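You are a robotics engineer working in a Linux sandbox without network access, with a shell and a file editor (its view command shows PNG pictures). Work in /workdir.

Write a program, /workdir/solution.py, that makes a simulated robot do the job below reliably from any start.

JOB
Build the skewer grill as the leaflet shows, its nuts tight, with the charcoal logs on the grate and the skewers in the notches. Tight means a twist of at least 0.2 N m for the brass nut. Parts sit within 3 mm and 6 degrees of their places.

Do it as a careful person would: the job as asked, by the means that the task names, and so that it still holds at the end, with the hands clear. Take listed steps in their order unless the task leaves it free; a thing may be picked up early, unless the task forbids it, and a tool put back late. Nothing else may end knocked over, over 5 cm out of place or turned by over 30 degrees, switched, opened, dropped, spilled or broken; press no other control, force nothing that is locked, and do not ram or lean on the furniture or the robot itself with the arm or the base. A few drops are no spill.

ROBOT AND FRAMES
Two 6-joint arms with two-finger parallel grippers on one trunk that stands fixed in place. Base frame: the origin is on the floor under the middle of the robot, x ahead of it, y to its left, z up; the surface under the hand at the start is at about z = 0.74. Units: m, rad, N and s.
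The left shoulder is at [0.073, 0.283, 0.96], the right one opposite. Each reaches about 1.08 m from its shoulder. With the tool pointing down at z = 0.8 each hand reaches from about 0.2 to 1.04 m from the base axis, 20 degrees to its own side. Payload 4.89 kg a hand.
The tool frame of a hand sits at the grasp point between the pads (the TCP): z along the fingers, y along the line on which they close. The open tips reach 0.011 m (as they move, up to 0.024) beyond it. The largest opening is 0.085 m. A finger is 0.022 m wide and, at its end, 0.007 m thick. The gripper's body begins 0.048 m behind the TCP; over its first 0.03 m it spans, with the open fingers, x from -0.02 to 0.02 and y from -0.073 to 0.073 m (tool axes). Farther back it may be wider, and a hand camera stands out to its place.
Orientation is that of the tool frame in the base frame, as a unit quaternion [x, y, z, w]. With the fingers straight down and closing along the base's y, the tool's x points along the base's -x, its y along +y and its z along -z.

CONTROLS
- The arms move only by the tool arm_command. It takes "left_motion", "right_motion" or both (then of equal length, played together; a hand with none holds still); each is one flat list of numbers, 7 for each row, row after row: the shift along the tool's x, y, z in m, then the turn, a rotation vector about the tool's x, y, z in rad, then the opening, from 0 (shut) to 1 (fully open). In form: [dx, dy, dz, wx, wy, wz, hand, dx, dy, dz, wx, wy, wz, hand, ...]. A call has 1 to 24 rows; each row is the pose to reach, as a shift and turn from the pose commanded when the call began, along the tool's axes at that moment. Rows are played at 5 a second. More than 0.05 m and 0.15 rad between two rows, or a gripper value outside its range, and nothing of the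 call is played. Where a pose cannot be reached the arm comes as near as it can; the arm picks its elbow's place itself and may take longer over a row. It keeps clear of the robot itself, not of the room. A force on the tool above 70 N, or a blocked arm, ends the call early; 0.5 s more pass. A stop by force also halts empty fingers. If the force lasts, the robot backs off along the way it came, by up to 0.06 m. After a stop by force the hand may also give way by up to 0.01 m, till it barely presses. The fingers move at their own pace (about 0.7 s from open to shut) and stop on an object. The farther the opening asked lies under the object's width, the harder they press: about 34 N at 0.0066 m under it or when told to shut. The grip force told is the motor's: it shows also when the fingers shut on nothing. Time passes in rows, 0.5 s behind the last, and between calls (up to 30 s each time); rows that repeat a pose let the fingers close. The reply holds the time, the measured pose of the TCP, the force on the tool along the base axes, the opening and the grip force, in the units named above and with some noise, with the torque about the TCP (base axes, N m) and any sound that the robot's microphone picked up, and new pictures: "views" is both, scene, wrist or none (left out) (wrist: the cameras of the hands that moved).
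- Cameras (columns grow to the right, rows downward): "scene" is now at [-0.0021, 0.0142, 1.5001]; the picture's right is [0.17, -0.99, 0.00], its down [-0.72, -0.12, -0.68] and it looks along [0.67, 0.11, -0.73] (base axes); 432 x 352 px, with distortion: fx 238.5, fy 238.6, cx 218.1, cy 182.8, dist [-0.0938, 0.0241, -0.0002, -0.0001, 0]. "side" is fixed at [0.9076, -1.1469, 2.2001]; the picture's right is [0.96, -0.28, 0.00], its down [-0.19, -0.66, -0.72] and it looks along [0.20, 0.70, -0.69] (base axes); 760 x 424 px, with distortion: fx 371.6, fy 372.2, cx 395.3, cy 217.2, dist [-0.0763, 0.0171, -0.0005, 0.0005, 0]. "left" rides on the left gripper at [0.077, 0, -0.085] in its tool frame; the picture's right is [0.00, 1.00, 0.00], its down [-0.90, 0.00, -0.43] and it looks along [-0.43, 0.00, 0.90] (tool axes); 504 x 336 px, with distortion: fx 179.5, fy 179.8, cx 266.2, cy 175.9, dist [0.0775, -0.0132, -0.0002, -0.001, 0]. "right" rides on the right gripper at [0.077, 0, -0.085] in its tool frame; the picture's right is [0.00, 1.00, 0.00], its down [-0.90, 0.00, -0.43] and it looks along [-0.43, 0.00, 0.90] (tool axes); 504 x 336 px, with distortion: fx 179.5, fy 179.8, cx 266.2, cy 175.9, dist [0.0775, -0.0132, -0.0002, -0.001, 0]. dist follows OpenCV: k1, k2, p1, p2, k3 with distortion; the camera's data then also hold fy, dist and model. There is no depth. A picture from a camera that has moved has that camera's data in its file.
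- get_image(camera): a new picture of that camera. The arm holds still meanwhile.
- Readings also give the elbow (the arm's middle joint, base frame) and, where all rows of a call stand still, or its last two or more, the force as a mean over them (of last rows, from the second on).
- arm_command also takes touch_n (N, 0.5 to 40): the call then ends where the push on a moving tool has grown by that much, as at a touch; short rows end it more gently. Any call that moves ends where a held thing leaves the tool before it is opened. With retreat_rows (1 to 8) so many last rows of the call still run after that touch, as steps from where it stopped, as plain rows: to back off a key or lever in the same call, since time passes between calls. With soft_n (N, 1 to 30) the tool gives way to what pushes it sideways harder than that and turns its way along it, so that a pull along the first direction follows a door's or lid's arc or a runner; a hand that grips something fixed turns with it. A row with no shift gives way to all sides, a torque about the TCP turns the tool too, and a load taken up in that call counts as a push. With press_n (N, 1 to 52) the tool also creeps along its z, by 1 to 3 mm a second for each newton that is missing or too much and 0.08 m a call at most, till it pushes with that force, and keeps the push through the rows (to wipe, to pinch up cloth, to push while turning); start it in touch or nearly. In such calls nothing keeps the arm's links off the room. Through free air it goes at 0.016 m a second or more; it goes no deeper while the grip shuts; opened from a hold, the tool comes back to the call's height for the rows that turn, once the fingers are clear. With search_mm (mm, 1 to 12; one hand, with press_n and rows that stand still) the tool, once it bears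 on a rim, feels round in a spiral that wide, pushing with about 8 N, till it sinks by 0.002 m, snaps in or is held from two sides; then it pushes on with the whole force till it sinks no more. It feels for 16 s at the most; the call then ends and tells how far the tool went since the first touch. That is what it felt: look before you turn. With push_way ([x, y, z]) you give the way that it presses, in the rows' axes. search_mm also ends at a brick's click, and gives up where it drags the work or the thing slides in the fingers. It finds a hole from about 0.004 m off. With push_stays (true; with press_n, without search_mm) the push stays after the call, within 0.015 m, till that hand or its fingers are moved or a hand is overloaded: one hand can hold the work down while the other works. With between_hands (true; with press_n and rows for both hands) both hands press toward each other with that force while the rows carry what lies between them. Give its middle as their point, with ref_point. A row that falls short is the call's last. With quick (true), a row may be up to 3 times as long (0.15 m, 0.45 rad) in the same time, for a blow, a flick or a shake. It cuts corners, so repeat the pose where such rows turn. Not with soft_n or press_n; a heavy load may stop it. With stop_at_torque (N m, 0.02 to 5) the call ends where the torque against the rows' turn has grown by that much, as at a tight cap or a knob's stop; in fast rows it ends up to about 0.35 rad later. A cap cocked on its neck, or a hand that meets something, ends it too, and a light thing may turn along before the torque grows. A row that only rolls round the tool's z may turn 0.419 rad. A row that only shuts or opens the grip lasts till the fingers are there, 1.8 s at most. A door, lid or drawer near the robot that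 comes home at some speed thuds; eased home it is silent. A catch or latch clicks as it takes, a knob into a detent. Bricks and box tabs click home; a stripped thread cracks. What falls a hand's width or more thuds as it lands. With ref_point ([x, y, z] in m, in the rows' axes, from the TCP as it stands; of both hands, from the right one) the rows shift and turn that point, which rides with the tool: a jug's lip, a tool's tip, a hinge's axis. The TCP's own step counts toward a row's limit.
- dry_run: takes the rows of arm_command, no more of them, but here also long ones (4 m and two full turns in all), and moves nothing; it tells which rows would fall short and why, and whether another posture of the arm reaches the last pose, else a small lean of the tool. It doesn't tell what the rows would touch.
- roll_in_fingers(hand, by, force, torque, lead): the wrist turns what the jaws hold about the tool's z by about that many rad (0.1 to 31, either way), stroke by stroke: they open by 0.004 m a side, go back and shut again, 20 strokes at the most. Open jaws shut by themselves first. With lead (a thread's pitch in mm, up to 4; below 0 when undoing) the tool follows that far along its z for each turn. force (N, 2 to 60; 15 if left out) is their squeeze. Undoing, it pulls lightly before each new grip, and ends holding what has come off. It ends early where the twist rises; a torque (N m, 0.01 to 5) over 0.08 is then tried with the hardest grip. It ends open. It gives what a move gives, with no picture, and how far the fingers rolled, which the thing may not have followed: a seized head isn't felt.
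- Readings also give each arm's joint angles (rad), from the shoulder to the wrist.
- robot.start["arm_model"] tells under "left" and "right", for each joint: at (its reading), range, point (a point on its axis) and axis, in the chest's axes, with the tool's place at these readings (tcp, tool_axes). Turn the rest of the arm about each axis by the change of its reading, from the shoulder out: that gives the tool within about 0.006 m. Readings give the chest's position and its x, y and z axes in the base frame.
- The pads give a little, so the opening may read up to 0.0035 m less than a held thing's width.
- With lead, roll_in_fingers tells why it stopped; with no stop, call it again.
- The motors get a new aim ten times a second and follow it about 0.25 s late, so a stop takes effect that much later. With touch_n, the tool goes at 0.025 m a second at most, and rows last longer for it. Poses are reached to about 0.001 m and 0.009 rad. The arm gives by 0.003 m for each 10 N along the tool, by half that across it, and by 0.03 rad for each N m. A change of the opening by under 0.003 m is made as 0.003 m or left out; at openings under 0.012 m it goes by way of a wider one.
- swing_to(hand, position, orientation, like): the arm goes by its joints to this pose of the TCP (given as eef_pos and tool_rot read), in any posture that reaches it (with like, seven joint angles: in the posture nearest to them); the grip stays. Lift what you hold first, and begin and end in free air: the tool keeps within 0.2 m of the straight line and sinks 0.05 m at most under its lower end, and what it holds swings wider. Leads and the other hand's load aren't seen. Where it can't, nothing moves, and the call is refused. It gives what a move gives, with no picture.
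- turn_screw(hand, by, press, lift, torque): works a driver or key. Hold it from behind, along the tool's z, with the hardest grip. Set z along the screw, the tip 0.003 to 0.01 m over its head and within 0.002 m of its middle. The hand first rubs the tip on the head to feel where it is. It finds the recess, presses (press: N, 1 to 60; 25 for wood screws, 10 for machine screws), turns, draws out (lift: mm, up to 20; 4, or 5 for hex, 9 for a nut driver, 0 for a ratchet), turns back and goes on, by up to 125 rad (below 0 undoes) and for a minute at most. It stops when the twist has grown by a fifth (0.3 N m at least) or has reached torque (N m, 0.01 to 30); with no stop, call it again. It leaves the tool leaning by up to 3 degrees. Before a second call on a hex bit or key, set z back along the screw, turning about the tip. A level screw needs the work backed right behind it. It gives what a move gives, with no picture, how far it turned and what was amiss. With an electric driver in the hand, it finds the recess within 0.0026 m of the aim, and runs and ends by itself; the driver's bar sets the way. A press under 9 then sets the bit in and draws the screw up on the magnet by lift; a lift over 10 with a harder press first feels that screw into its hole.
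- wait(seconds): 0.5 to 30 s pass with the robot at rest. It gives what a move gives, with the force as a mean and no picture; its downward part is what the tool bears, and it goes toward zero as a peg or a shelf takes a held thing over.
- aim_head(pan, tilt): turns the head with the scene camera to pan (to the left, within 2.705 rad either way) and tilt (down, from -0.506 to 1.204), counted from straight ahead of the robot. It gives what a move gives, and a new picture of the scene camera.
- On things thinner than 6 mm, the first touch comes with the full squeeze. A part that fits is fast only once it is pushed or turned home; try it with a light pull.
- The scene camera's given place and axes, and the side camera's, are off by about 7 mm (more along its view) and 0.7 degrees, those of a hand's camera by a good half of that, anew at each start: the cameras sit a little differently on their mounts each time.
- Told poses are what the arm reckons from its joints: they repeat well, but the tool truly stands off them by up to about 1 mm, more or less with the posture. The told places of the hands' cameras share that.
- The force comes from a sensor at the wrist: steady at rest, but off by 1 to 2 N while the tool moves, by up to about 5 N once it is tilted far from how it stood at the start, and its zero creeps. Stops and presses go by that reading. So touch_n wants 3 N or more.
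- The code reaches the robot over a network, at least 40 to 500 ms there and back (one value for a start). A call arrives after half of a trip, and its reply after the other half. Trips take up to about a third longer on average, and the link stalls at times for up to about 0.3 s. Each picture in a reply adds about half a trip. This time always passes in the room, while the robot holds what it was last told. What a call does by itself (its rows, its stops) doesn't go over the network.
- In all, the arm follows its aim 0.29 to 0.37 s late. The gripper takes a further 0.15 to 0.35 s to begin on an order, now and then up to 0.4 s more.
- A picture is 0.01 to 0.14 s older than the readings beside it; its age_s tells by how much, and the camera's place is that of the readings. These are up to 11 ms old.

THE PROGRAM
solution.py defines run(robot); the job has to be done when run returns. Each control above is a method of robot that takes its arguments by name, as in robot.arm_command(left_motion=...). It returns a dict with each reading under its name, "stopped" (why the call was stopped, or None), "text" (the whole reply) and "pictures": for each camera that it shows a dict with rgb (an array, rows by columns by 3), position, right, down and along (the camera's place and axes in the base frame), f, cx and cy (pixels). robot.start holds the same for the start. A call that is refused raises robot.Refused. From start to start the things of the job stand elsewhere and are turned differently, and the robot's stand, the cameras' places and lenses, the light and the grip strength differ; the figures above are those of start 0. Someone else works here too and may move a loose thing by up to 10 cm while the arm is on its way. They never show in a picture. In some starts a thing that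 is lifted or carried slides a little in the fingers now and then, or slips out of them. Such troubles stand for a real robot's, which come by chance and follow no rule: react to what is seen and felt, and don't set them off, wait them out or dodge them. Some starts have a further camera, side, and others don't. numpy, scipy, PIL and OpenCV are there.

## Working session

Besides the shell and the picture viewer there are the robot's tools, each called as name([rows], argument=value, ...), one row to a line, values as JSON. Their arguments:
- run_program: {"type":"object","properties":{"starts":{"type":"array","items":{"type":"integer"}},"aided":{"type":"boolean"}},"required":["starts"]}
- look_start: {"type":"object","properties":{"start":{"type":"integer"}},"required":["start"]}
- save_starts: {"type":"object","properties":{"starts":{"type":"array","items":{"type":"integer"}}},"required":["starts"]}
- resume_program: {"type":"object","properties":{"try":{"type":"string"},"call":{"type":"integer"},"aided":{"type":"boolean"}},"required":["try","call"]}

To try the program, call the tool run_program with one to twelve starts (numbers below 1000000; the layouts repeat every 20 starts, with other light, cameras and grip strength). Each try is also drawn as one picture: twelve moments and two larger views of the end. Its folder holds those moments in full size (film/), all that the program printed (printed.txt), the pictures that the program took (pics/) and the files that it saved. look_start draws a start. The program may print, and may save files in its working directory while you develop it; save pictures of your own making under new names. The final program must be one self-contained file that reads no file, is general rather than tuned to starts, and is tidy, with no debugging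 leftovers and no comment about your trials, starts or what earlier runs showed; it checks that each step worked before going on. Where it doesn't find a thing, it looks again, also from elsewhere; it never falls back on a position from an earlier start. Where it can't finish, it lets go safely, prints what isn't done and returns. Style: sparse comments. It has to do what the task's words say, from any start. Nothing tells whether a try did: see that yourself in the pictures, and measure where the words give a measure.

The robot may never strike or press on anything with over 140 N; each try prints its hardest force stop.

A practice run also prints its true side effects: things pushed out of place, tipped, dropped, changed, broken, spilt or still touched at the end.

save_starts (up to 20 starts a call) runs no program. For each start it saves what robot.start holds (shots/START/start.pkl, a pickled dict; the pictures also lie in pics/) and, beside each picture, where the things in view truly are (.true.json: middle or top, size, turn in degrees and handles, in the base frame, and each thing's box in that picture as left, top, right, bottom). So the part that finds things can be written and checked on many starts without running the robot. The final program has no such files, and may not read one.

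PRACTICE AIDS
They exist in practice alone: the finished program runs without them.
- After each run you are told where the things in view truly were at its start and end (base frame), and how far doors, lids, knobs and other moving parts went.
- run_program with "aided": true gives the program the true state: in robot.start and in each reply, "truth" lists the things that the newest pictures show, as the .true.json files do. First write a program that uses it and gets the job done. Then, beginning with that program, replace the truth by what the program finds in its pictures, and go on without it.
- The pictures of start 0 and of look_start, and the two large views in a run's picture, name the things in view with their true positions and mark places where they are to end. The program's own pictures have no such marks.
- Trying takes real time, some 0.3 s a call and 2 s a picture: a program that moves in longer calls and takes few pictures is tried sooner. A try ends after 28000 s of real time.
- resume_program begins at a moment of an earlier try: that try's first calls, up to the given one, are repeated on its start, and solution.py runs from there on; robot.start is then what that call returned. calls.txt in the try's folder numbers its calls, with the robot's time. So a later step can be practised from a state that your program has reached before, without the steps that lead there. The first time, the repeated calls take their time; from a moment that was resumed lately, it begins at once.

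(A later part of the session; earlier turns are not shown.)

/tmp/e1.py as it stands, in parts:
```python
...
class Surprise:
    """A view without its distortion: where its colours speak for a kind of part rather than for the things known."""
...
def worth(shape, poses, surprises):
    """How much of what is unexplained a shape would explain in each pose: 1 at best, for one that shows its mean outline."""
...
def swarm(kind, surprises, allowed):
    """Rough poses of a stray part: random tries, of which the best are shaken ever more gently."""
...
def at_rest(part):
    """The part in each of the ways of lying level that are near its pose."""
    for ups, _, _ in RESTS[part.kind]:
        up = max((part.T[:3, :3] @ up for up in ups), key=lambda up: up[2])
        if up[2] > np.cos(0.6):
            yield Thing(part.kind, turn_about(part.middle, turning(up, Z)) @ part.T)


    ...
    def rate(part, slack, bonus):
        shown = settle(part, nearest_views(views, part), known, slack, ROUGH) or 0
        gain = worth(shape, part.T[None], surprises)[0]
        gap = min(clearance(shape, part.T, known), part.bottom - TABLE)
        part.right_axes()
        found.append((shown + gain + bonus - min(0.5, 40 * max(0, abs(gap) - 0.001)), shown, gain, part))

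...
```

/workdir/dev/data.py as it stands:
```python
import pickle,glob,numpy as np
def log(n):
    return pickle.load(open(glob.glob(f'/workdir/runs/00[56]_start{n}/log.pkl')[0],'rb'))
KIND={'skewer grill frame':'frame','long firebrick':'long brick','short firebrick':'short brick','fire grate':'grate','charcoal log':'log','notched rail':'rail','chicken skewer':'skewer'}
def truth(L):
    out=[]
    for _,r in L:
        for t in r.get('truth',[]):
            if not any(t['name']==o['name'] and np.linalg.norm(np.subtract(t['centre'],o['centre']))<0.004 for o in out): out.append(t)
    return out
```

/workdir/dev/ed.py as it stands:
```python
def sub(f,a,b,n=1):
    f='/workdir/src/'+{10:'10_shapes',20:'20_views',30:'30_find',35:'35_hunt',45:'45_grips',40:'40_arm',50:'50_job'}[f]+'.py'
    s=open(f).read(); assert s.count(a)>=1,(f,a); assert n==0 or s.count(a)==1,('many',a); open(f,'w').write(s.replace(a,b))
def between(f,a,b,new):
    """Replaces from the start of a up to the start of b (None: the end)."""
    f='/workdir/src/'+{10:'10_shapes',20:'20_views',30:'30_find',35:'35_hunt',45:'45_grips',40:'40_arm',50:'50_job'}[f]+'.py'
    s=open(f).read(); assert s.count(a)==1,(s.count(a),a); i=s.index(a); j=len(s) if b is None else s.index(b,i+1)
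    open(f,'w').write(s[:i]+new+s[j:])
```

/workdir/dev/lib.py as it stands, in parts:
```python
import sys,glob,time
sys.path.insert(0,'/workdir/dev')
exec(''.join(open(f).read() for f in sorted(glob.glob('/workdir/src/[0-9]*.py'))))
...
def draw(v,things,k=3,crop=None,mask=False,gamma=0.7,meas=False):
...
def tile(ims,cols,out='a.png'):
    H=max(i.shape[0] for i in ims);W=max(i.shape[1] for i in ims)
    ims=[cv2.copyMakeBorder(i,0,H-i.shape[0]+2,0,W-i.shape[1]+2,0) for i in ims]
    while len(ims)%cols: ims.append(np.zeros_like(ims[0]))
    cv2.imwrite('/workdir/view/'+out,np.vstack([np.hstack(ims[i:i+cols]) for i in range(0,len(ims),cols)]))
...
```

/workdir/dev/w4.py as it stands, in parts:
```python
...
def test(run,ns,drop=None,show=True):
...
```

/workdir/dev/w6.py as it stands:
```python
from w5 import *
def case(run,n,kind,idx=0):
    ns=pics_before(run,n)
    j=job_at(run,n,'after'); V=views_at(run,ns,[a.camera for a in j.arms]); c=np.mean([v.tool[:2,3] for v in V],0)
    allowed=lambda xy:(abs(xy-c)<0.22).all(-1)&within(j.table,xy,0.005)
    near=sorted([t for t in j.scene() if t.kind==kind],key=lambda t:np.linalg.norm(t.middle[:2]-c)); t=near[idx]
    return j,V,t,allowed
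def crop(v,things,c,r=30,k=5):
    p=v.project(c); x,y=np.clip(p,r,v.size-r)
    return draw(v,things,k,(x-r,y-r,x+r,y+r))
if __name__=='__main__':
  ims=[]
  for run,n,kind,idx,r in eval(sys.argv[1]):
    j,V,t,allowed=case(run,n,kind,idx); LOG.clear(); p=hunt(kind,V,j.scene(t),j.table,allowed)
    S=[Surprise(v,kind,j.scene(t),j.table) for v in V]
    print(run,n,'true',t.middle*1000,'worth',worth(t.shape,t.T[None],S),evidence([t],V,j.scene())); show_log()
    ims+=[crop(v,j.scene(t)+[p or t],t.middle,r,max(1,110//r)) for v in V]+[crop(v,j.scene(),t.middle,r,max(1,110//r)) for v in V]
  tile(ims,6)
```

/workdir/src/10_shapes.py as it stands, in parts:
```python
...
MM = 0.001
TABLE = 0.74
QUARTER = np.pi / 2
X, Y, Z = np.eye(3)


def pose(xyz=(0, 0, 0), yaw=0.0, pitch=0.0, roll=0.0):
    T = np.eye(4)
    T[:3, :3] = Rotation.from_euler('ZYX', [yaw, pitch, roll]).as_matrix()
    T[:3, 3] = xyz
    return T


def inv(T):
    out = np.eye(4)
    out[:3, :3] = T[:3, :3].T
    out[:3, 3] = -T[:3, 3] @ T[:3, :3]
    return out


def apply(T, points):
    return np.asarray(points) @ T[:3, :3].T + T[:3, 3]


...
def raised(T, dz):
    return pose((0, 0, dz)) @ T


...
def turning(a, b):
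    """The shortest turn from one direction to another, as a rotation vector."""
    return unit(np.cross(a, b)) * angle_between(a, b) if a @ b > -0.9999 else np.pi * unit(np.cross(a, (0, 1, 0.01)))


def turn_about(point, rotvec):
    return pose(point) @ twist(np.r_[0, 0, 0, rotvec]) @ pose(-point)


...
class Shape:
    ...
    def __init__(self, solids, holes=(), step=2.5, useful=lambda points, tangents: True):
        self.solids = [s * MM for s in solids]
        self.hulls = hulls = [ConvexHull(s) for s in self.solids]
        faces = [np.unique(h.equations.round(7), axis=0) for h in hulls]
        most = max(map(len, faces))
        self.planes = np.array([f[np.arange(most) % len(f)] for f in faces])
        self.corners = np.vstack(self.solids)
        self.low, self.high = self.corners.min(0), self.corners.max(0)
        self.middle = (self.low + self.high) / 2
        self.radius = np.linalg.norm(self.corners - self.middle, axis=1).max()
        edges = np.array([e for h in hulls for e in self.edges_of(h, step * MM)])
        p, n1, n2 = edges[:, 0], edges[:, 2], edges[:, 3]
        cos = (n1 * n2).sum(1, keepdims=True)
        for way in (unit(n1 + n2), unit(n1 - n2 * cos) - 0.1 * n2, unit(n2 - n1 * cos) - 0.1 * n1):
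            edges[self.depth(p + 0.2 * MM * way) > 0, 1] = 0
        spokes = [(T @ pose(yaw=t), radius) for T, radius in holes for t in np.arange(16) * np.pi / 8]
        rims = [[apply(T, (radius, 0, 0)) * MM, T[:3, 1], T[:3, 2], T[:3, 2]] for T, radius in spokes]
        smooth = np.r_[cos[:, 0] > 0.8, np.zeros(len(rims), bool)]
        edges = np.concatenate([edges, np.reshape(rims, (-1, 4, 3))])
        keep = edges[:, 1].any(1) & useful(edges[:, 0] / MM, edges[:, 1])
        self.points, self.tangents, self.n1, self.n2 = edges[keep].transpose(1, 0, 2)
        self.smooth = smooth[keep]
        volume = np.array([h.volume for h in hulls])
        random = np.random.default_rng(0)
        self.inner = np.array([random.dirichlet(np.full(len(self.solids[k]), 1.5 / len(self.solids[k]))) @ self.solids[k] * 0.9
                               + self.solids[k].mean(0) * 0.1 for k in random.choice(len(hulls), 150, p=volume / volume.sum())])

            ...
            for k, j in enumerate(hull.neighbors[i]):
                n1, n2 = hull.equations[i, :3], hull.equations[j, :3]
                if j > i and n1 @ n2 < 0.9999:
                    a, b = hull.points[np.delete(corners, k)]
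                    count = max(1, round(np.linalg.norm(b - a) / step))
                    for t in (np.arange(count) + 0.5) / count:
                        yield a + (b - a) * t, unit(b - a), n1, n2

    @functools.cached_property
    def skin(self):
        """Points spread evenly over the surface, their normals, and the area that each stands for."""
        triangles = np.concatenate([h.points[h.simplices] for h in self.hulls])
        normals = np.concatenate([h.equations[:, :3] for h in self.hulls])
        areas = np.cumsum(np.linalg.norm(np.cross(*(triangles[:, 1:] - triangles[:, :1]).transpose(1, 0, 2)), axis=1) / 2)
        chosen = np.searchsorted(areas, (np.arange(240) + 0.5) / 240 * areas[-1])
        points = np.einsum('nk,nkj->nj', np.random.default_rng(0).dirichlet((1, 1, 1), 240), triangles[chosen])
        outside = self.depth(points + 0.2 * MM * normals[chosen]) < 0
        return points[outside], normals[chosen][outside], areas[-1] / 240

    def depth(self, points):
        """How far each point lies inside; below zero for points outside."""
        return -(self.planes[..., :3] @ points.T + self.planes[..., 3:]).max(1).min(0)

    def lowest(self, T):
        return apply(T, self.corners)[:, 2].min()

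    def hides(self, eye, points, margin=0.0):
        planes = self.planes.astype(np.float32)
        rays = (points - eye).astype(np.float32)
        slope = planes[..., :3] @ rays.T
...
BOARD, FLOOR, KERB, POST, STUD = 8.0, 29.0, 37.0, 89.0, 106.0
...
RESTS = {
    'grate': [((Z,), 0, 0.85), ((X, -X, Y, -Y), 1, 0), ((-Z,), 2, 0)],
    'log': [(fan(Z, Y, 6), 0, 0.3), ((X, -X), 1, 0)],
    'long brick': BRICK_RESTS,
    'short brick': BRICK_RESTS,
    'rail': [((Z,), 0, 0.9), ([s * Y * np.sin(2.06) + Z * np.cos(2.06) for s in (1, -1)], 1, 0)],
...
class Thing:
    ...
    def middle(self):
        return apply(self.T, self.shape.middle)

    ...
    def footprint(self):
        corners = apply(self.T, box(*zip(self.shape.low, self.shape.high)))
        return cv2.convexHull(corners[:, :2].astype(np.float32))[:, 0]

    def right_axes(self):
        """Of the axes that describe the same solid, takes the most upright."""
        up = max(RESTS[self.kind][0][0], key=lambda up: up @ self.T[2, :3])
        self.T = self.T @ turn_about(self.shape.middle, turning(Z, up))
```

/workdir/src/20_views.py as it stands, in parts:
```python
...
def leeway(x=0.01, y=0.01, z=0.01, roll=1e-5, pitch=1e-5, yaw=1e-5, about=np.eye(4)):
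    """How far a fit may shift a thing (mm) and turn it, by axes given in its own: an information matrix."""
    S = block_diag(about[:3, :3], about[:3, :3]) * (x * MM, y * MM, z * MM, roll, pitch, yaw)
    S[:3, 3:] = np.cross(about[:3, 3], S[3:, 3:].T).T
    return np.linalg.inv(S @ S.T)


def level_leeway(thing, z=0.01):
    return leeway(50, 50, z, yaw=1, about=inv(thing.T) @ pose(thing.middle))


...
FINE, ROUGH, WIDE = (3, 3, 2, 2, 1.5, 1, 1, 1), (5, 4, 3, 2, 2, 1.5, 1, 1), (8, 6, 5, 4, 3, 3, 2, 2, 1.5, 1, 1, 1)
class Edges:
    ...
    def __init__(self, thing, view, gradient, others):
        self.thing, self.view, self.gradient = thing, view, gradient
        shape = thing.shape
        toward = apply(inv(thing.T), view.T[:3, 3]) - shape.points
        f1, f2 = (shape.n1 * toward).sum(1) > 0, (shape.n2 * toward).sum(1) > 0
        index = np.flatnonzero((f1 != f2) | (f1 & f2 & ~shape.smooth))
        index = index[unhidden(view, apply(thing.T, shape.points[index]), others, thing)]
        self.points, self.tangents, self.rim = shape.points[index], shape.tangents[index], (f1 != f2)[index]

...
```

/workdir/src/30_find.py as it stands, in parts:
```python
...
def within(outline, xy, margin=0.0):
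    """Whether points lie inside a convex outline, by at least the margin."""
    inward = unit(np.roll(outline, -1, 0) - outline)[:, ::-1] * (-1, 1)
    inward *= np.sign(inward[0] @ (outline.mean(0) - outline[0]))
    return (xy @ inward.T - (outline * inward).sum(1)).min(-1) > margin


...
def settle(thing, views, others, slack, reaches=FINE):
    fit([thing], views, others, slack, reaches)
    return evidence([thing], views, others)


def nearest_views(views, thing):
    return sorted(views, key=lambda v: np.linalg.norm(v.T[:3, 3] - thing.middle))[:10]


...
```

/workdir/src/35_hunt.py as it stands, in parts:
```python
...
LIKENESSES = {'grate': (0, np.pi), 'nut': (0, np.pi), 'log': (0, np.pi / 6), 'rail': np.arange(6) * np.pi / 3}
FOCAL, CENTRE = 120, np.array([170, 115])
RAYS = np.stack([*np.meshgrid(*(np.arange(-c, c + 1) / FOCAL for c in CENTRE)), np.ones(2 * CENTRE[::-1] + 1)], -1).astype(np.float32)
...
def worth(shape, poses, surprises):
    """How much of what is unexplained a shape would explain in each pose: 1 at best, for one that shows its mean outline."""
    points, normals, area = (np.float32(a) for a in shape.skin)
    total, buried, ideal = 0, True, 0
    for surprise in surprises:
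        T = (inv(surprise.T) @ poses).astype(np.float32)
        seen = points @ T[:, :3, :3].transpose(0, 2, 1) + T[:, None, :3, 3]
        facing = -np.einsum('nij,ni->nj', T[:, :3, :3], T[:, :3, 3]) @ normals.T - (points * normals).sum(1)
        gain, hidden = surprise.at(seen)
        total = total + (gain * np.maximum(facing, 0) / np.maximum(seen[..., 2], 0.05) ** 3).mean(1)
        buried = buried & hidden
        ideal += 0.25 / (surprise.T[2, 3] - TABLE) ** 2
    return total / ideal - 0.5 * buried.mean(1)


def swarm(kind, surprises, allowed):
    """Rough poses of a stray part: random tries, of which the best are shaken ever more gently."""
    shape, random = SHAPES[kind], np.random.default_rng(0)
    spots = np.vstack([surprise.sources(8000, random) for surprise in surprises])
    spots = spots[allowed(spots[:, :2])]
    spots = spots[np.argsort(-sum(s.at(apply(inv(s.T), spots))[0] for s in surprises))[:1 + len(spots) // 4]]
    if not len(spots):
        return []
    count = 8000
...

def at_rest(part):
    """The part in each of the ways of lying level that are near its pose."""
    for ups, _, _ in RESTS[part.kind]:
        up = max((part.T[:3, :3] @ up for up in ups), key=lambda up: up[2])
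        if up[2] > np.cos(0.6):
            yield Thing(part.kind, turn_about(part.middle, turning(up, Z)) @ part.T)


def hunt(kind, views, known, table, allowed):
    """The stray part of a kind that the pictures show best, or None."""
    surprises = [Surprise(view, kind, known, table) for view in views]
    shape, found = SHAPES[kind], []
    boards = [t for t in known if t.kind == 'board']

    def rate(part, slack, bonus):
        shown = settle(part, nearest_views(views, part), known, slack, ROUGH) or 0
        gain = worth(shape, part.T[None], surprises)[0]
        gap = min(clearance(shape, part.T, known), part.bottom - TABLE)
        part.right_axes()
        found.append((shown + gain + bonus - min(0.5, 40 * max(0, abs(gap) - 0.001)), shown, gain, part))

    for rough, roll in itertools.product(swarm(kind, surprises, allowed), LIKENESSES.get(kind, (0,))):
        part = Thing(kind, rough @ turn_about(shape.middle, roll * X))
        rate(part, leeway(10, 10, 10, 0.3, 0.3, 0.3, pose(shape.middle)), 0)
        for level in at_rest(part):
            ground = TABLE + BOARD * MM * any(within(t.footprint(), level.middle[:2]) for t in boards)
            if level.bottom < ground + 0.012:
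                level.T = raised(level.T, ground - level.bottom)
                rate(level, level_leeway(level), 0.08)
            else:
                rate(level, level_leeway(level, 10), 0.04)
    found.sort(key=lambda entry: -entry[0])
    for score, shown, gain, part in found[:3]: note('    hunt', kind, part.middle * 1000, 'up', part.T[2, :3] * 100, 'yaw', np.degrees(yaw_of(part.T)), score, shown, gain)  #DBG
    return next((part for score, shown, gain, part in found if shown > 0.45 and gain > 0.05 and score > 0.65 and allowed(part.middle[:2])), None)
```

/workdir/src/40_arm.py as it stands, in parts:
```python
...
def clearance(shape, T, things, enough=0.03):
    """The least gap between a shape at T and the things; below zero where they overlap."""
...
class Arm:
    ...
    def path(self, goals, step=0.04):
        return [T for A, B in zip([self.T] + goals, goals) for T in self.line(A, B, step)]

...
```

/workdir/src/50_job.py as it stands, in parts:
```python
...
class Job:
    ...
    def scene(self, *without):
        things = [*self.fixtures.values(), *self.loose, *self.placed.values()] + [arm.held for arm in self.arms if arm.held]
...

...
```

View /workdir/view/a.png

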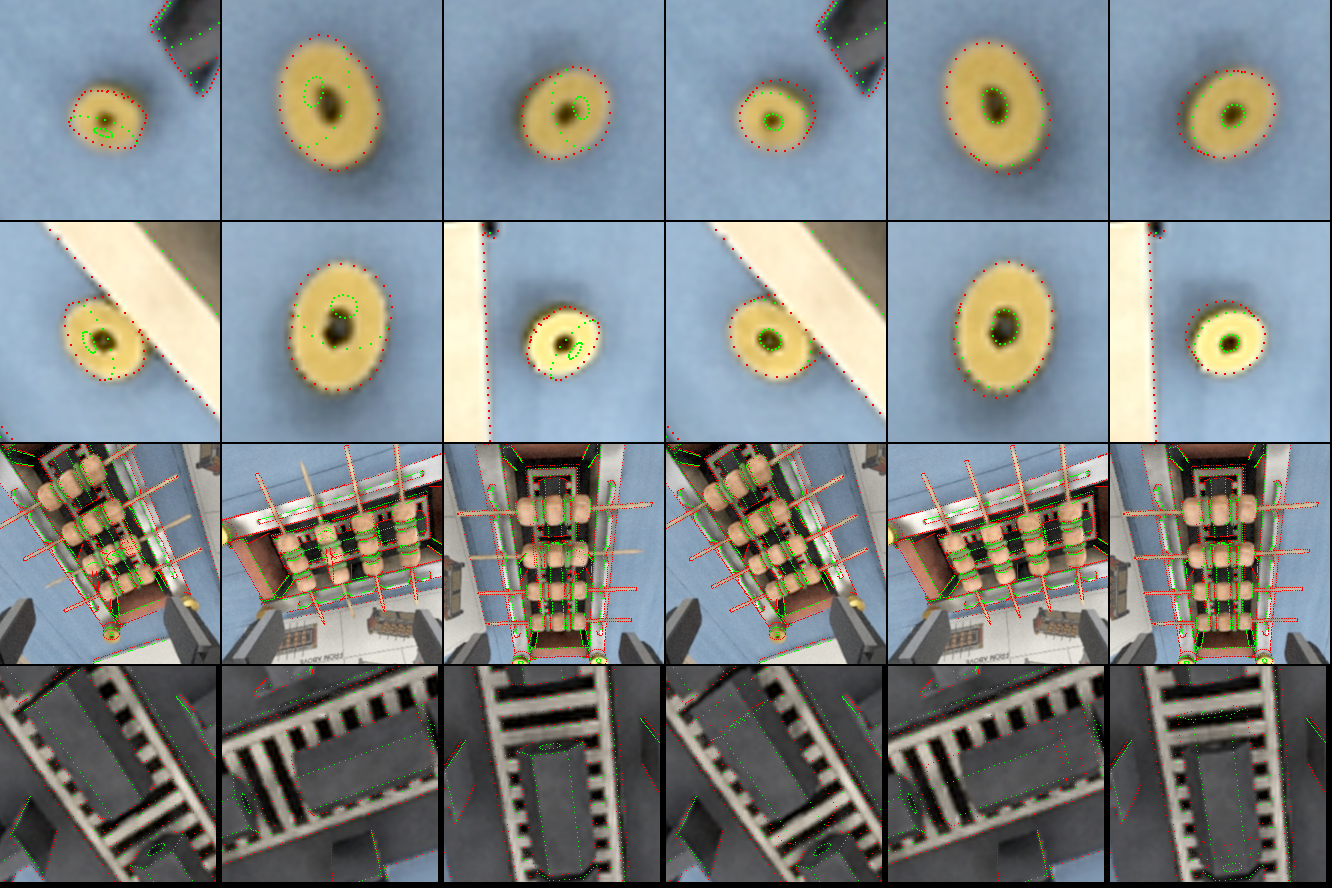

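```bash
cd /workdir/dev && export OMP_NUM_THREADS=1 OPENBLAS_NUM_THREADS=1 && cat > /tmp/e.py <<'E'
import sys; sys.path.insert(0,'/workdir/dev')
from ed import *
between(10,'''    @functools.cached_property
    def skin''','''    def depth(self''','''    @functools.cached_property
    def skin(self):
        """Points spread evenly over the surface, their normals, and which of them can be seen from each of the DIRECTIONS."""
        triangles = np.concatenate([h.points[h.simplices] for h in self.hulls])
        normals = np.concatenate([h.equations[:, :3] for h in self.hulls])
        areas = np.cumsum(np.linalg.norm(np.cross(*(triangles[:, 1:] - triangles[:, :1]).transpose(1, 0, 2)), axis=1))
        chosen = np.searchsorted(areas, (np.arange(240) + 0.5) / 240 * areas[-1])
        points = np.einsum('nk,nkj->nj', np.random.default_rng(0).dirichlet((1, 1, 1), 240), triangles[chosen])
        outside = self.depth(points + 0.2 * MM * normals[chosen]) < 0
        points, normals = points[outside], normals[chosen][outside]
        bare = [~self.hides(way * 0.5, points + 0.2 * MM * normals) | (normals @ way < 0.1) for way in DIRECTIONS]
        return points.astype(np.float32), normals.astype(np.float32), np.array(bare)

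''')
sub(10,"X, Y, Z = np.eye(3)\n","X, Y, Z = np.eye(3)\nDIRECTIONS = Rotation.random(300, random_state=0).apply(Z)\n")
sub(10,"""        smooth = np.r_[cos[:, 0] > 0.8, np.zeros(len(rims), bool)]
""","""        smooth, hole = np.r_[cos[:, 0] > 0.8, np.zeros(len(rims), bool)], np.arange(len(edges) + len(rims)) >= len(edges)
""")
sub(10,"self.smooth = smooth[keep]","self.smooth, self.hole = smooth[keep], hole[keep]")
sub(20,"(f1 != f2)[index]","((f1 != f2) | shape.hole)[index]")
between(35,"    points, normals, area = (np","def swarm",'''    points, normals, bare = shape.skin
    total, buried, ideal = 0, True, 0
    for surprise in surprises:
        T = (inv(surprise.T) @ poses).astype(np.float32)
        seen = points @ T[:, :3, :3].transpose(0, 2, 1) + T[:, None, :3, 3]
        eyes = -np.einsum('nij,ni->nj', T[:, :3, :3], T[:, :3, 3])
        facing = np.maximum(eyes @ normals.T - (points * normals).sum(1), 0) * bare[(eyes @ DIRECTIONS.T).argmax(1)]
        gain, hidden = surprise.at(seen)
        total = total + (gain * facing / np.maximum(seen[..., 2], 0.05) ** 3).mean(1)
        buried = buried & hidden
        ideal += 0.25 / (surprise.T[2, 3] - TABLE) ** 2
    return total / ideal - 0.5 * buried.mean(1)


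''')
between(35,"def at_rest","def hunt",'''def at_rest(part):
    """The part in each of the ways of lying level that are near its pose."""
    for ups, _, _ in RESTS[part.kind]:
        up = max((part.T[:3, :3] @ up for up in ups), key=lambda up: up[2])
        if up[2] > np.cos(1.1):
            yield Thing(part.kind, turn_about(part.middle, turning(up, Z)) @ part.T)


''')
between(35,"    def rate(part, slack, bonus)","    found.sort(",'''    def rate(part, slack, bonus, props):
        shown = settle(part, nearest_views(views, part), known, slack, ROUGH) or 0
        gain = worth(shape, part.T[None], surprises)[0]
        gap = clearance(shape, part.T, known if props is None else props)
        gap = min(gap, part.bottom - TABLE) if props is None else max(gap, TABLE - part.bottom, key=abs) if part.bottom < TABLE else gap
        part.right_axes()
        found.append((shown + gain + bonus - min(0.5, 40 * max(0, abs(gap) - 0.001)), shown, gain, part))

    for rough, roll in itertools.product(swarm(kind, surprises, allowed), LIKENESSES.get(kind, (0,))):
        part = Thing(kind, rough @ turn_about(shape.middle, roll * X))
        rate(part, leeway(10, 10, 10, 0.3, 0.3, 0.3, pose(shape.middle)), 0, known)
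        for level in at_rest(part):
            ground = TABLE + BOARD * MM * any(within(t.footprint(), level.middle[:2]) for t in boards)
            if level.bottom < ground + 0.012:
                level.T = raised(level.T, ground - level.bottom)
                rate(level, level_leeway(level), 0.08, None)
            else:
                rate(level, level_leeway(level, 10), 0.04, known)
''')
between(35,"    def rate(part, slack, bonus, props)","    found.sort(",'''    def rate(part, slack, bonus, grounded=False):
        shown = settle(part, nearest_views(views, part), known, slack, ROUGH) or 0
        gain = worth(shape, part.T[None], surprises)[0]
        gap = clearance(shape, part.T, known)
        amiss = max(-gap, TABLE - part.bottom, gap * (not grounded))
        part.right_axes()
        found.append((shown + gain + bonus - np.clip(40 * (amiss - 0.001), 0, 0.5), shown, gain, part))

    for rough, roll in itertools.product(swarm(kind, surprises, allowed), LIKENESSES.get(kind, (0,))):
        part = Thing(kind, rough @ turn_about(shape.middle, roll * X))
        rate(part, leeway(10, 10, 10, 0.3, 0.3, 0.3, pose(shape.middle)), 0)
        for level in at_rest(part):
            ground = TABLE + BOARD * MM * any(within(t.footprint(), level.middle[:2]) for t in boards)
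            if level.bottom < ground + 0.012:
                level.T = raised(level.T, ground - level.bottom)
                rate(level, level_leeway(level), 0.1, grounded=True)
            else:
                rate(level, level_leeway(level, 10), 0.05)
''')
E
python3 /tmp/e.py; (python3 w5.py 1 010_start0 010_start6 010_start17 > a.txt 2>&1 &  python3 w5.py 2 010_start7 010_start9 010_start4 > b.txt 2>&1; wait); cat a.txt b.txt | tr '|' '\n' | grep -v "ok (" | awk '{l=$0; sub(/^start[0-9]+ [0-9]+ /,"",l); if (l ~ /NONE|PHANTOM/ || l ~ /[a-z*] ([3-9]|[0-9][0-9]+)\.[0-9] \(/ || l ~ /nut|skewer|grate/) print}'
```

```text
start0 42 nut 0.1 (1.31 0.85 0.36) d212 
 nut 0.2 (2.07 0.90 1.07) d213 
start0 97 nut 0.2 (1.91 0.89 0.92) d145 
 nut 0.2 (2.05 0.90 1.05) d213 
start0 223 log* 7.9 (1.08 0.85 0.24) d72 
 nut 0.1 (1.91 0.90 0.92) d145 
start0 256 skewer 5.4 (1.56 0.85 0.71) d188 
 log* 22.4 (1.24 0.89 0.34) d212 
start0 392 skewer* 0.5 (2.25 0.89 1.36) d68 
 skewer* 1.8 (2.10 0.90 1.20) d24 
start6 41 nut 0.1 (1.61 0.79 0.71) d132 
 nut 0.1 (1.63 0.74 0.79) d132 
 nut 0.2 (1.64 0.73 0.81) d177 
 rail* 6.3 (2.60 0.78 1.80) d56 
start6 397 skewer* 2.4 (2.07 0.88 1.19) d24 
 skewer* 1.9 (1.91 0.89 1.02) d24 
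start17 38 nut 0.1 (1.89 0.92 0.86) d114 
 grate* 1.9 (1.94 0.97 0.95) d2 
start17 290 nut 0.1 (1.80 0.97 0.73) d2 
 log* 13.9 (1.19 0.86 0.34) d156 
start17 443 skewer* 3.3 (2.14 0.86 1.28) d69 
 skewer* 5.1 (1.85 0.78 1.07) d69 
 grate* 1.5 (1.74 0.96 0.74) d1 
 log 15.5 (1.01 0.90 0.07) d4 
start7 121 nut 0.2 (1.95 0.90 0.95) d147 
 nut 0.1 (1.21 0.97 0.14) d192 
start7 136 nut 0.2 (2.01 0.94 0.96) d167 
 nut 0.1 (2.01 0.93 0.98) d147 
start7 409 skewer* 0.9 (1.85 0.85 0.95) d67 
 skewer* 1.0 (2.17 0.88 1.30) d72 
start9 51 nut 0.2 (1.64 0.80 0.73) d154 
 nut 0.2 (1.85 0.88 0.88) d143 
 nut 0.1 (1.85 0.96 0.80) d147 
start9 152 nut 0.1 (1.59 0.79 0.70) d154 
 nut 0.1 (1.87 0.94 0.83) d143 
 nut 0.1 (1.62 0.80 0.72) d154 
start9 218 nut 0.1 (1.81 0.90 0.81) d142 
 nut 0.1 (1.54 0.74 0.70) d154 
start9 381 skewer* 2.0 (1.71 0.80 0.92) d71 
 skewer* 1.7 (2.11 0.85 1.26) d68 
start4 41 grate* 0.8 (1.73 0.90 0.80) d1 
 nut 0.1 (1.96 0.91 0.95) d127 
start4 84 nut 0.2 (1.94 0.88 0.95) d126 
 log* 8.9 (0.79 0.89 0.04) d72 
 no nut PHANTOM [509.61  -9.72 747.1 ] (1.94 0.90 0.94)
```

```bash
cd /workdir/dev && export OMP_NUM_THREADS=1 OPENBLAS_NUM_THREADS=1 && python3 w6.py "[('010_start0',223,'log',1,55),('010_start0',223,'log',2,55),('010_start0',256,'log',2,55),('010_start17',290,'log',1,55),('010_start4',84,'log',1,55),('010_start4',84,'log',2,55)]"
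```

```text
010_start0 223 true [810.24   8.88 801.99] worth [0.14] 0.9067164179104478
    hunt log [810.3 8.8 801.5] up [0.0 -0.0 100.0] yaw -89.5 1.08 0.909 0.147
    hunt log [810.3 8.8 801.5] up [0.0 -0.0 100.0] yaw -89.5 1.08 0.909 0.147
    hunt log [810.3 8.8 801.5] up [-0.0 0.0 100.0] yaw 90.5 1.08 0.91 0.145
010_start0 223 true [810.56 149.3  801.93] worth [0.17] 0.878731343283582
    hunt log [810.8 145.1 807.0] up [-6.6 12.6 99.0] yaw -89.5 1.08 0.845 0.236
    hunt log [810.6 150.0 799.7] up [-0.0 -0.0 100.0] yaw -89.7 1.02 0.9 0.163
    hunt log [810.6 150.5 799.8] up [-0.0 -0.0 100.0] yaw -89.7 0.999 0.892 0.148
010_start0 256 true [811.33 150.2  801.43] worth [0.4] 0.9022556390977443
    hunt log [808.7 148.7 806.2] up [-13.7 -7.7 98.8] yaw 85.3 1.43 0.909 0.521
    hunt log [808.7 147.9 807.3] up [-13.3 -14.8 98.0] yaw 83.4 1.37 0.864 0.51
    hunt log [811.0 149.7 802.0] up [0.0 -0.0 100.0] yaw 91.1 1.35 0.922 0.381
010_start17 290 true [659.31 -59.85 801.41] worth [0.24] 0.8283132530120482
    hunt log [657.1 -62.1 807.9] up [25.3 3.1 96.7] yaw -96 1.19 0.856 0.338
    hunt log [658.1 -59.6 805.8] up [-5.0 5.8 99.7] yaw -89.2 1.15 0.875 0.293
    hunt log [656.8 -62.2 807.4] up [27.0 -1.5 96.3] yaw -95.8 1.14 0.874 0.266
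010_start4 84 true [ 671.32 -133.94  800.86] worth [0.12] 0.9044117647058824
    hunt log [671.3 -133.9 801.2] up [-0.0 0.0 100.0] yaw 93 1.09 0.912 0.125
    hunt log [671.3 -133.9 801.2] up [-0.0 0.0 100.0] yaw 93 1.09 0.91 0.125
    hunt log [671.3 -133.9 801.2] up [-0.0 0.0 100.0] yaw 93 1.09 0.91 0.125
010_start4 84 true [664.86   7.53 800.8 ] worth [0.1] 0.9014869888475836
    hunt log [663.9 4.7 808.3] up [4.5 -14.5 98.8] yaw -87.4 0.795 0.887 0.038
    hunt log [663.6 4.7 808.0] up [4.6 -3.6 99.8] yaw -87.5 0.792 0.878 0.0637
    hunt log [663.7 5.8 807.0] up [-3.5 -6.6 99.7] yaw -87 0.786 0.828 0.072
```

View /workdir/view/a.png

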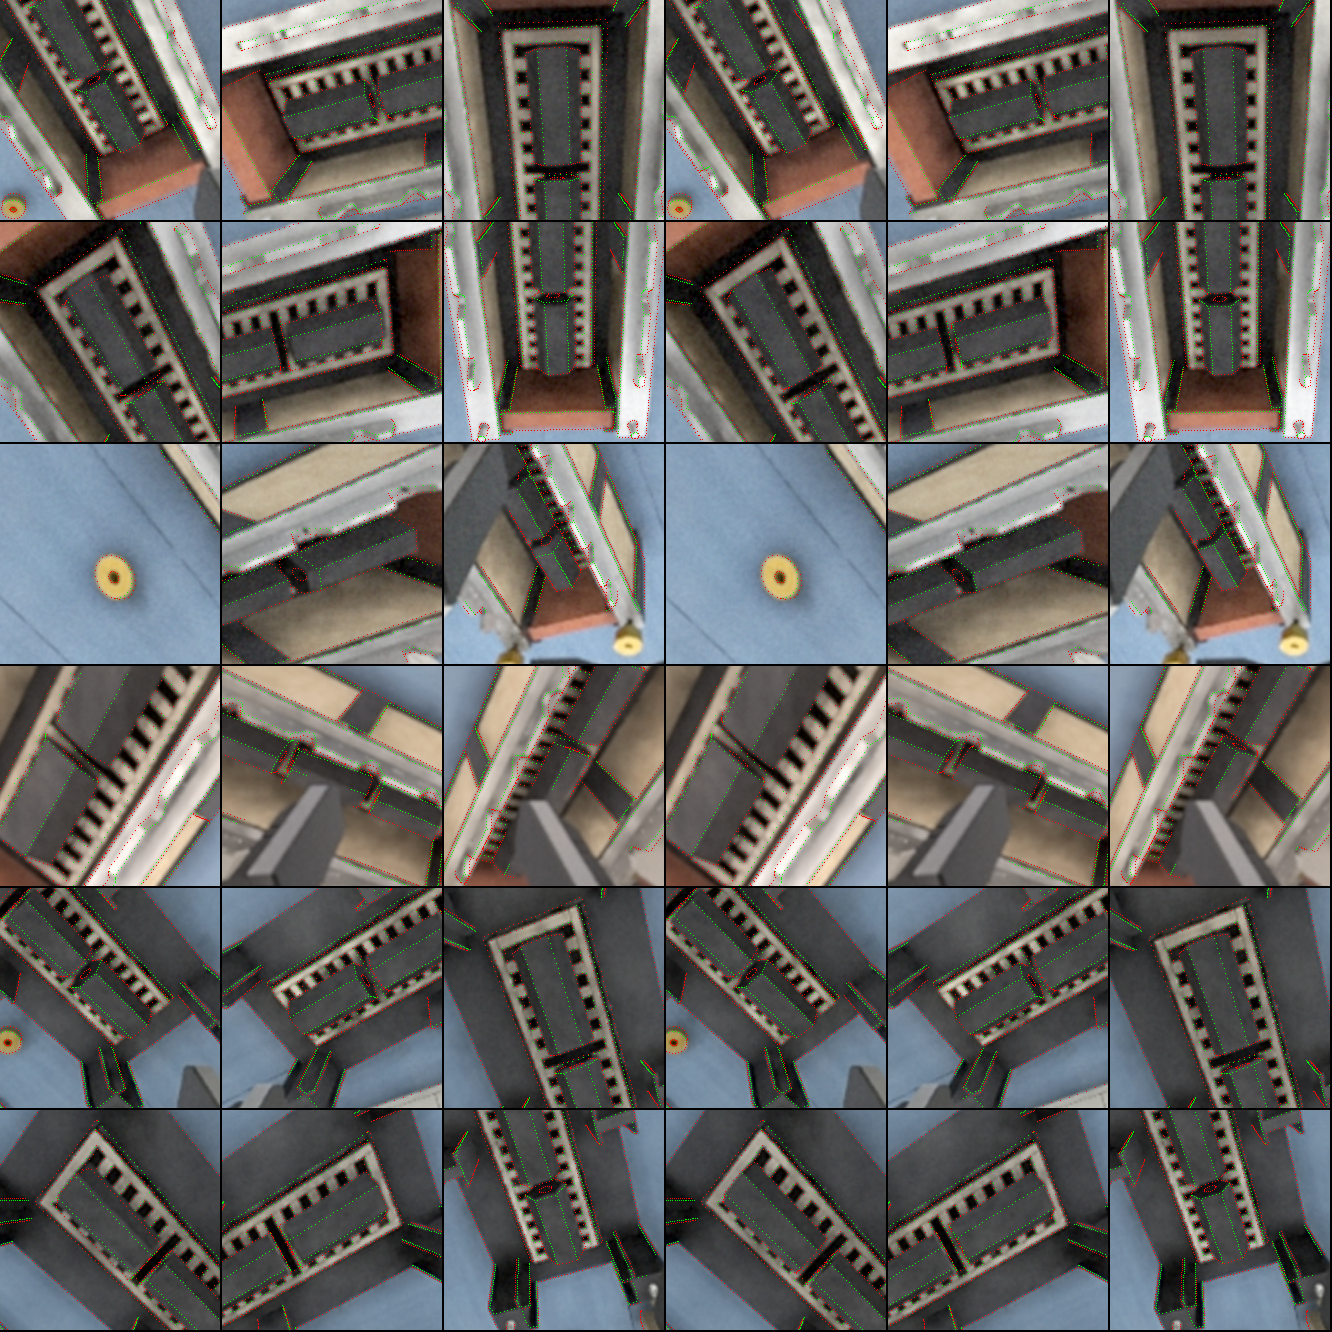

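```bash
cd /workdir/dev && export OMP_NUM_THREADS=1 OPENBLAS_NUM_THREADS=1 && cat > /tmp/e.py <<'E'
import sys; sys.path.insert(0,'/workdir/dev')
from ed import *
between(35,"    boards = [t for t in known","    found.sort(",'''
    def rate(part, slack, bonus):
        shown = settle(part, nearest_views(views, part), known, slack, ROUGH) or 0
        gain = worth(shape, part.T[None], surprises)[0]
        gap, height = clearance(shape, part.T, known), part.bottom - TABLE
        amiss = max(-gap, -height, gap * (height > 0.0005 or not bonus))
        part.right_axes()
        found.append((shown + gain + bonus - np.clip(40 * (amiss - 0.001), 0, 0.5), shown, gain, part))

    for rough, roll in itertools.product(swarm(kind, surprises, allowed), LIKENESSES.get(kind, (0,))):
        part = Thing(kind, rough @ turn_about(shape.middle, roll * X))
        rate(part, leeway(10, 10, 10, 0.3, 0.3, 0.3, pose(shape.middle)), 0)
        for level in at_rest(part):
            steps = [TABLE + shelf * MM - level.bottom for shelf in SHELVES]
            for step in [step for step in steps if abs(step) < 0.012]:
                rate(Thing(kind, raised(level.T, step)), level_leeway(level), 0.17)
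            rate(level, level_leeway(level, 10), 0.05)
''')
sub(35,"FOCAL, CENTRE =","SHELVES = (0, BOARD, FLOOR, FLOOR + 18, POST, POST + 5)\nFOCAL, CENTRE =")
E
python3 /tmp/e.py; (time python3 w5.py 1 010_start0 010_start6 010_start17 > a.txt 2>&1 &  python3 w5.py 2 010_start7 010_start9 010_start4 > b.txt 2>&1; wait); cat a.txt b.txt | tr '|' '\n' | grep -v "ok (" | awk '{l=$0; sub(/^start[0-9]+ [0-9]+ /,"",l); if (l ~ /NONE|PHANTOM/ || l ~ /[a-z*] ([2-9]|[0-9][0-9]+)\.[0-9] \(/ ) print}';  cat a.txt b.txt | tr '|' '\n' | grep "ok (0\.[4-9]\|ok (1"; python3 w4.py
```

```text
 log* 22.4 (1.24 0.89 0.34) d212 
start0 392 skewer* 2.5 (2.30 0.88 1.25) d68 
 skewer* 3.7 (2.12 0.82 1.16) d24 
 rail* 7.4 (2.74 0.78 1.80) d56 
start6 397 skewer* 2.4 (2.07 0.88 1.19) d24 
 skewer* 4.5 (1.98 0.86 0.96) d24 
start17 101 log* 2.8 (1.20 0.86 0.16) d71 
start17 443 skewer* 4.4 (2.20 0.86 1.17) d69 
 skewer* 4.6 (1.93 0.77 0.99) d69 
start7 82 log 2.1 (1.32 0.92 0.23) d83 
 log 15.6 (1.14 0.91 0.07) d4 
start7 409 skewer* 4.5 (1.90 0.83 0.91) d67 
 skewer* 4.6 (2.24 0.83 1.25) d72 
start9 381 skewer* 3.0 (1.74 0.82 0.76) d71 
 skewer* 2.9 (2.11 0.84 1.10) d68 
 log* 3.5 (1.19 0.89 0.13) d72 
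 no nut PHANTOM [509.61  -9.72 747.1 ] (2.01 0.90 0.94)
 no log ok (0.47 1.00 -0.03)
 no log ok (0.65 0.90 -0.24)
 no nut ok (0.77 0.96 -0.11)
 no log ok (0.90 0.73 -0.01)
010_start11 [192, 193, 194] rail t=7.1 None
    hunt rail [723.7 -0.0 857.8] up [-4.1 -29.3 95.5] yaw 60.1 1.7 0.635 1.12
    hunt rail [723.3 -0.6 858.9] up [-6.0 -27.6 95.9] yaw 59.9 1.7 0.643 1.11
    hunt rail [724.1 -0.1 845.0] up [0.0 -0.0 100.0] yaw 59.5 1.65 0.576 0.947
1390 152 0.6228301525115967 0.7736690044403076
0.4 0.4 left 0.004 0.034 [-6.92  0.   32.22] [ 0.26 -0.14 -0.96] [0. 0. 1.]
0.4 0.4 left 0.004 0.034 [-6.92  0.   32.22] [ 0.26 -0.14 -0.96] [0. 0. 1.]
0.5 0.5 left 0.004 0.034 [-0.92  0.   32.3 ] [ 0.26 -0.14 -0.96] [0. 0. 1.]
0.5 0.5 left 0.004 0.034 [-0.92  0.   32.3 ] [ 0.26 -0.14 -0.96] [0. 0. 1.]
010_start14 [48, 49, 50] grate t=3.0 None
    hunt grate [775.3 25.7 816.6] up [-39.2 -0.3 92.0] yaw 63.9 1.22 0.829 0.444
    hunt grate [777.5 28.8 825.4] up [-39.6 5.4 -91.7] yaw 64 1.2 0.776 0.456
    hunt grate [764.3 3.0 827.3] up [38.8 1.2 92.2] yaw -116 1.18 0.819 0.362
1276 152 0.5369329452514648 0.8172781467437744
0.4 0.4 left 0.058 0.078 [ 3.    0.   24.93] [-0.09 -0.19 -0.98] [0. 0. 1.]
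0.4 0.4 left 0.058 0.078 [ 3.    0.   24.93] [-0.09 -0.19 -0.98] [0. 0. 1.]
0.6 0.6 left 0.058 0.0852 [-3.11  0.   24.91] [-0.09 -0.19 -0.98] [0. 0. 1.]
0.6 0.6 left 0.058 0.0852 [-3.11  0.   24.91] [-0.09 -0.19 -0.98] [0. 0. 1.]
real	2m46.347s
user	2m45.280s
sys	0m0.132s
```

```bash
cd /workdir/dev && export OMP_NUM_THREADS=1 OPENBLAS_NUM_THREADS=1 && sed -i 's/for score, shown, gain, part in found\[:3\]: note/for score, shown, gain, part in found[:globals().get("SHOWN", 3)]: note/' ../src/35_hunt.py && cat > /tmp/t.py <<'E'
import sys; sys.path.insert(0,'/workdir/dev')
import lib; lib.SHOWN=30
from w4 import *
for run,ns in (('010_start11',[192,193,194]),('010_start14',[48,49,50])):
    j,p,V=test(run,ns)
E
python3 /tmp/t.py | uniq | head -50
```

```text
010_start11 [192, 193, 194] rail t=9.7 None
    hunt rail [723.7 -0.0 857.8] up [-4.1 -29.3 95.5] yaw 60.1 1.7 0.635 1.12
    hunt rail [723.3 -0.6 858.9] up [-6.0 -27.6 95.9] yaw 59.9 1.7 0.643 1.11
    hunt rail [724.1 -0.1 845.0] up [0.0 -0.0 100.0] yaw 59.5 1.65 0.576 0.947
    hunt rail [723.6 1.4 854.5] up [-5.0 -44.0 89.6] yaw 60 1.63 0.596 1.09
    hunt rail [723.2 -9.4 841.2] up [-5.0 22.3 -97.4] yaw 60 1.6 0.73 0.897
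    hunt rail [723.3 -9.6 840.4] up [-4.0 23.1 -97.2] yaw 60.1 1.57 0.739 0.88
    hunt rail [726.0 3.3 840.0] up [0.0 -0.0 100.0] yaw 59.8 1.57 0.563 0.873
    hunt rail [725.6 0.3 845.0] up [-0.0 0.0 100.0] yaw 60.3 1.55 0.555 0.867
    hunt rail [725.0 -0.7 845.0] up [-0.0 -0.0 100.0] yaw 60.2 1.53 0.551 0.856
    hunt rail [723.9 -5.2 855.7] up [-0.0 -0.0 100.0] yaw 60.4 1.53 0.607 0.91
    hunt rail [726.0 -4.5 845.1] up [-9.7 12.3 -98.8] yaw 60.4 1.53 0.723 0.858
    hunt rail [725.1 -3.3 855.3] up [-0.0 -0.0 100.0] yaw 60.4 1.52 0.605 0.909
    hunt rail [725.1 -3.1 855.3] up [-0.0 -0.0 100.0] yaw 60.4 1.52 0.604 0.904
    hunt rail [725.0 -3.5 855.3] up [-0.0 -0.0 100.0] yaw 60.4 1.51 0.6 0.904
    hunt rail [725.6 2.4 840.0] up [0.0 -0.0 100.0] yaw 59.9 1.51 0.549 0.816
    hunt rail [725.1 -3.0 855.3] up [-0.0 -0.0 100.0] yaw 60.4 1.5 0.6 0.894
    hunt rail [729.0 -1.9 850.5] up [-0.0 88.3 -47.0] yaw 59.7 1.5 0.567 0.917
    hunt rail [753.8 47.3 855.9] up [0.0 0.0 100.0] yaw -120 1.46 0.489 0.929
    hunt rail [723.0 -11.1 851.3] up [-0.0 88.3 -47.0] yaw 59.3 1.43 0.58 0.852
    hunt rail [754.5 45.9 854.5] up [4.6 -16.1 98.6] yaw -120 1.42 0.52 0.961
    hunt rail [722.0 -9.0 841.0] up [0.0 88.3 -47.0] yaw 58.9 1.39 0.6 0.658
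    hunt rail [722.0 -9.1 841.0] up [0.0 88.3 -47.0] yaw 58.9 1.38 0.598 0.658
    hunt rail [722.5 -10.1 847.4] up [0.0 88.3 -47.0] yaw 59 1.38 0.605 0.771
    hunt rail [725.8 -4.3 841.0] up [-0.0 88.3 -47.0] yaw 59.6 1.37 0.567 0.694
    hunt rail [724.8 -4.3 841.0] up [0.0 88.3 -47.0] yaw 58.9 1.36 0.578 0.661
    hunt rail [750.7 42.9 842.9] up [12.5 11.9 -98.5] yaw -119 1.35 0.614 0.925
    hunt rail [723.9 -7.6 847.1] up [0.0 88.3 -47.0] yaw 59 1.35 0.613 0.736
    hunt rail [755.1 45.9 845.0] up [0.0 0.0 100.0] yaw -120 1.33 0.443 0.765
    hunt rail [724.4 -10.7 853.5] up [-0.0 88.3 -47.0] yaw 60.7 1.32 0.56 0.748
    hunt rail [721.1 -9.3 836.0] up [-0.0 88.3 -47.0] yaw 59.1 1.29 0.602 0.578
010_start14 [48, 49, 50] grate t=3.9 None
    hunt grate [775.3 25.7 816.6] up [-39.2 -0.3 92.0] yaw 63.9 1.22 0.829 0.444
    hunt grate [777.5 28.8 825.4] up [-39.6 5.4 -91.7] yaw 64 1.2 0.776 0.456
    hunt grate [764.3 3.0 827.3] up [38.8 1.2 92.2] yaw -116 1.18 0.819 0.362
    hunt grate [780.9 37.0 811.2] up [-39.2 -0.2 92.0] yaw 63.8 1.15 0.796 0.406
    hunt grate [783.0 40.1 820.0] up [-39.6 5.3 -91.7] yaw 64 1.05 0.734 0.36
    hunt grate [764.5 3.0 826.2] up [-31.6 -1.6 94.9] yaw 64.1 1.03 0.742 0.318
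    hunt grate [765.1 4.6 831.7] up [-27.1 3.3 -96.2] yaw 64.3 1 0.702 0.303
    hunt grate [766.5 6.1 836.3] up [39.4 -5.9 -91.7] yaw -116 0.939 0.761 0.229
    hunt grate [765.1 5.1 838.0] up [0.0 -0.0 -100.0] yaw -115 0.644 0.515 -0.0404
    hunt grate [765.0 5.1 838.0] up [-0.0 0.0 -100.0] yaw 66.1 0.617 0.545 -0.0983
    hunt grate [766.0 6.2 843.0] up [0.0 0.0 -100.0] yaw -115 0.593 0.565 -0.115
    hunt grate [765.1 4.1 824.3] up [-0.0 -0.0 100.0] yaw 65 0.548 0.591 0.0198
    hunt grate [765.0 4.2 833.9] up [0.0 -0.0 -100.0] yaw -114 0.504 0.601 -0.0215
    hunt grate [765.3 4.0 824.3] up [0.0 0.0 100.0] yaw -115 0.489 0.591 -0.042
    hunt grate [765.9 6.1 843.0] up [-0.0 -0.0 -100.0] yaw 64.7 0.476 0.572 -0.244
    hunt grate [763.2 1.1 838.0] up [-0.0 -0.0 100.0] yaw 64.3 0.42 0.542 -0.244
    hunt grate [763.1 1.1 838.0] up [0.0 0.0 100.0] yaw -116 0.391 0.546 -0.275
    hunt grate [764.9 4.3 832.6] up [-0.0 0.0 -100.0] yaw 65 0.347 0.559 -0.0844
```

```bash
cd /workdir/dev && export OMP_NUM_THREADS=1 OPENBLAS_NUM_THREADS=1 && cat > /tmp/t.py <<'E'
import sys; sys.path.insert(0,'/workdir/dev')
from w4 import *
j,p,V=test('010_start11',[192,193,194])
S=[Surprise(v,'rail',j.scene(),j.table) for v in V]; sh=p.shape; out=[]
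for roll in np.arange(0,360,15):
  for dy,dz in ((0,0),(-5,0),(0,-8),(-5,-8),(5,-8),(-10,-8)):
    q=Thing('rail',pose((0,0,dz*MM))@p.T@pose((0,dy*MM,0))@turn_about(sh.middle,np.radians(roll)*X))
    s=settle(q,V,j.scene(),leeway(10,10,10,.3,.3,.3,pose(sh.middle)),ROUGH); out.append((s,worth(sh,q.T[None],S)[0],clearance(sh,q.T,j.scene()),q))
out.sort(key=lambda o:-o[0])
for s,w,c,q in out[:14]: print('%.2f %.2f %.1f'%(s,w,c*1000),q.middle*1000,q.T[2,:3])
q=out[0][3]
tile([draw(v,j.scene()+[t],1.8,(80,30,440,300)) for v in V[1:] for t in (p,q)],2)
E
python3 /tmp/t.py
```

```text
010_start11 [192, 193, 194] rail t=9.5 None
    hunt rail [723.7 -0.0 857.8] up [-4.1 -29.3 95.5] yaw 60.1 1.7 0.635 1.12
    hunt rail [723.3 -0.6 858.9] up [-6.0 -27.6 95.9] yaw 59.9 1.7 0.643 1.11
    hunt rail [724.1 -0.1 845.0] up [0.0 -0.0 100.0] yaw 59.5 1.65 0.576 0.947
0.75 0.61 1.3 [724.04   0.83 850.16] [-0.05 -0.45 -0.89]
0.75 0.59 1.4 [724.15   1.03 850.21] [-0.05 -0.45 -0.89]
0.75 0.76 1.2 [721.77 -10.98 857.8 ] [-0.04  0.98 -0.18]
0.74 0.93 -2.4 [721.78  -4.04 841.66] [-0.06 -0.25 -0.97]
0.74 0.89 -1.3 [720.63  -6.26 840.26] [-0.04 -0.22 -0.97]
0.74 0.63 1.1 [723.28  -0.24 850.33] [-0.05 -0.46 -0.89]
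0.74 0.93 -0.5 [721.5   -6.89 841.03] [-0.04 -0.1  -0.99]
0.74 0.57 1.3 [724.38   1.52 850.19] [-0.05 -0.45 -0.89]
0.74 0.87 -2.1 [723.3   -9.68 840.45] [-0.04  0.23 -0.97]
0.74 0.88 -2.1 [723.3   -9.62 840.42] [-0.04  0.23 -0.97]
0.74 0.88 -2.2 [723.3   -9.64 840.42] [-0.04  0.23 -0.97]
0.74 0.87 -2.0 [723.31  -9.67 840.55] [-0.04  0.23 -0.97]
0.74 0.88 -2.1 [723.24  -9.71 840.46] [-0.04  0.23 -0.97]
0.74 0.94 -2.4 [722.23  -3.17 842.04] [-0.06 -0.26 -0.96]
```

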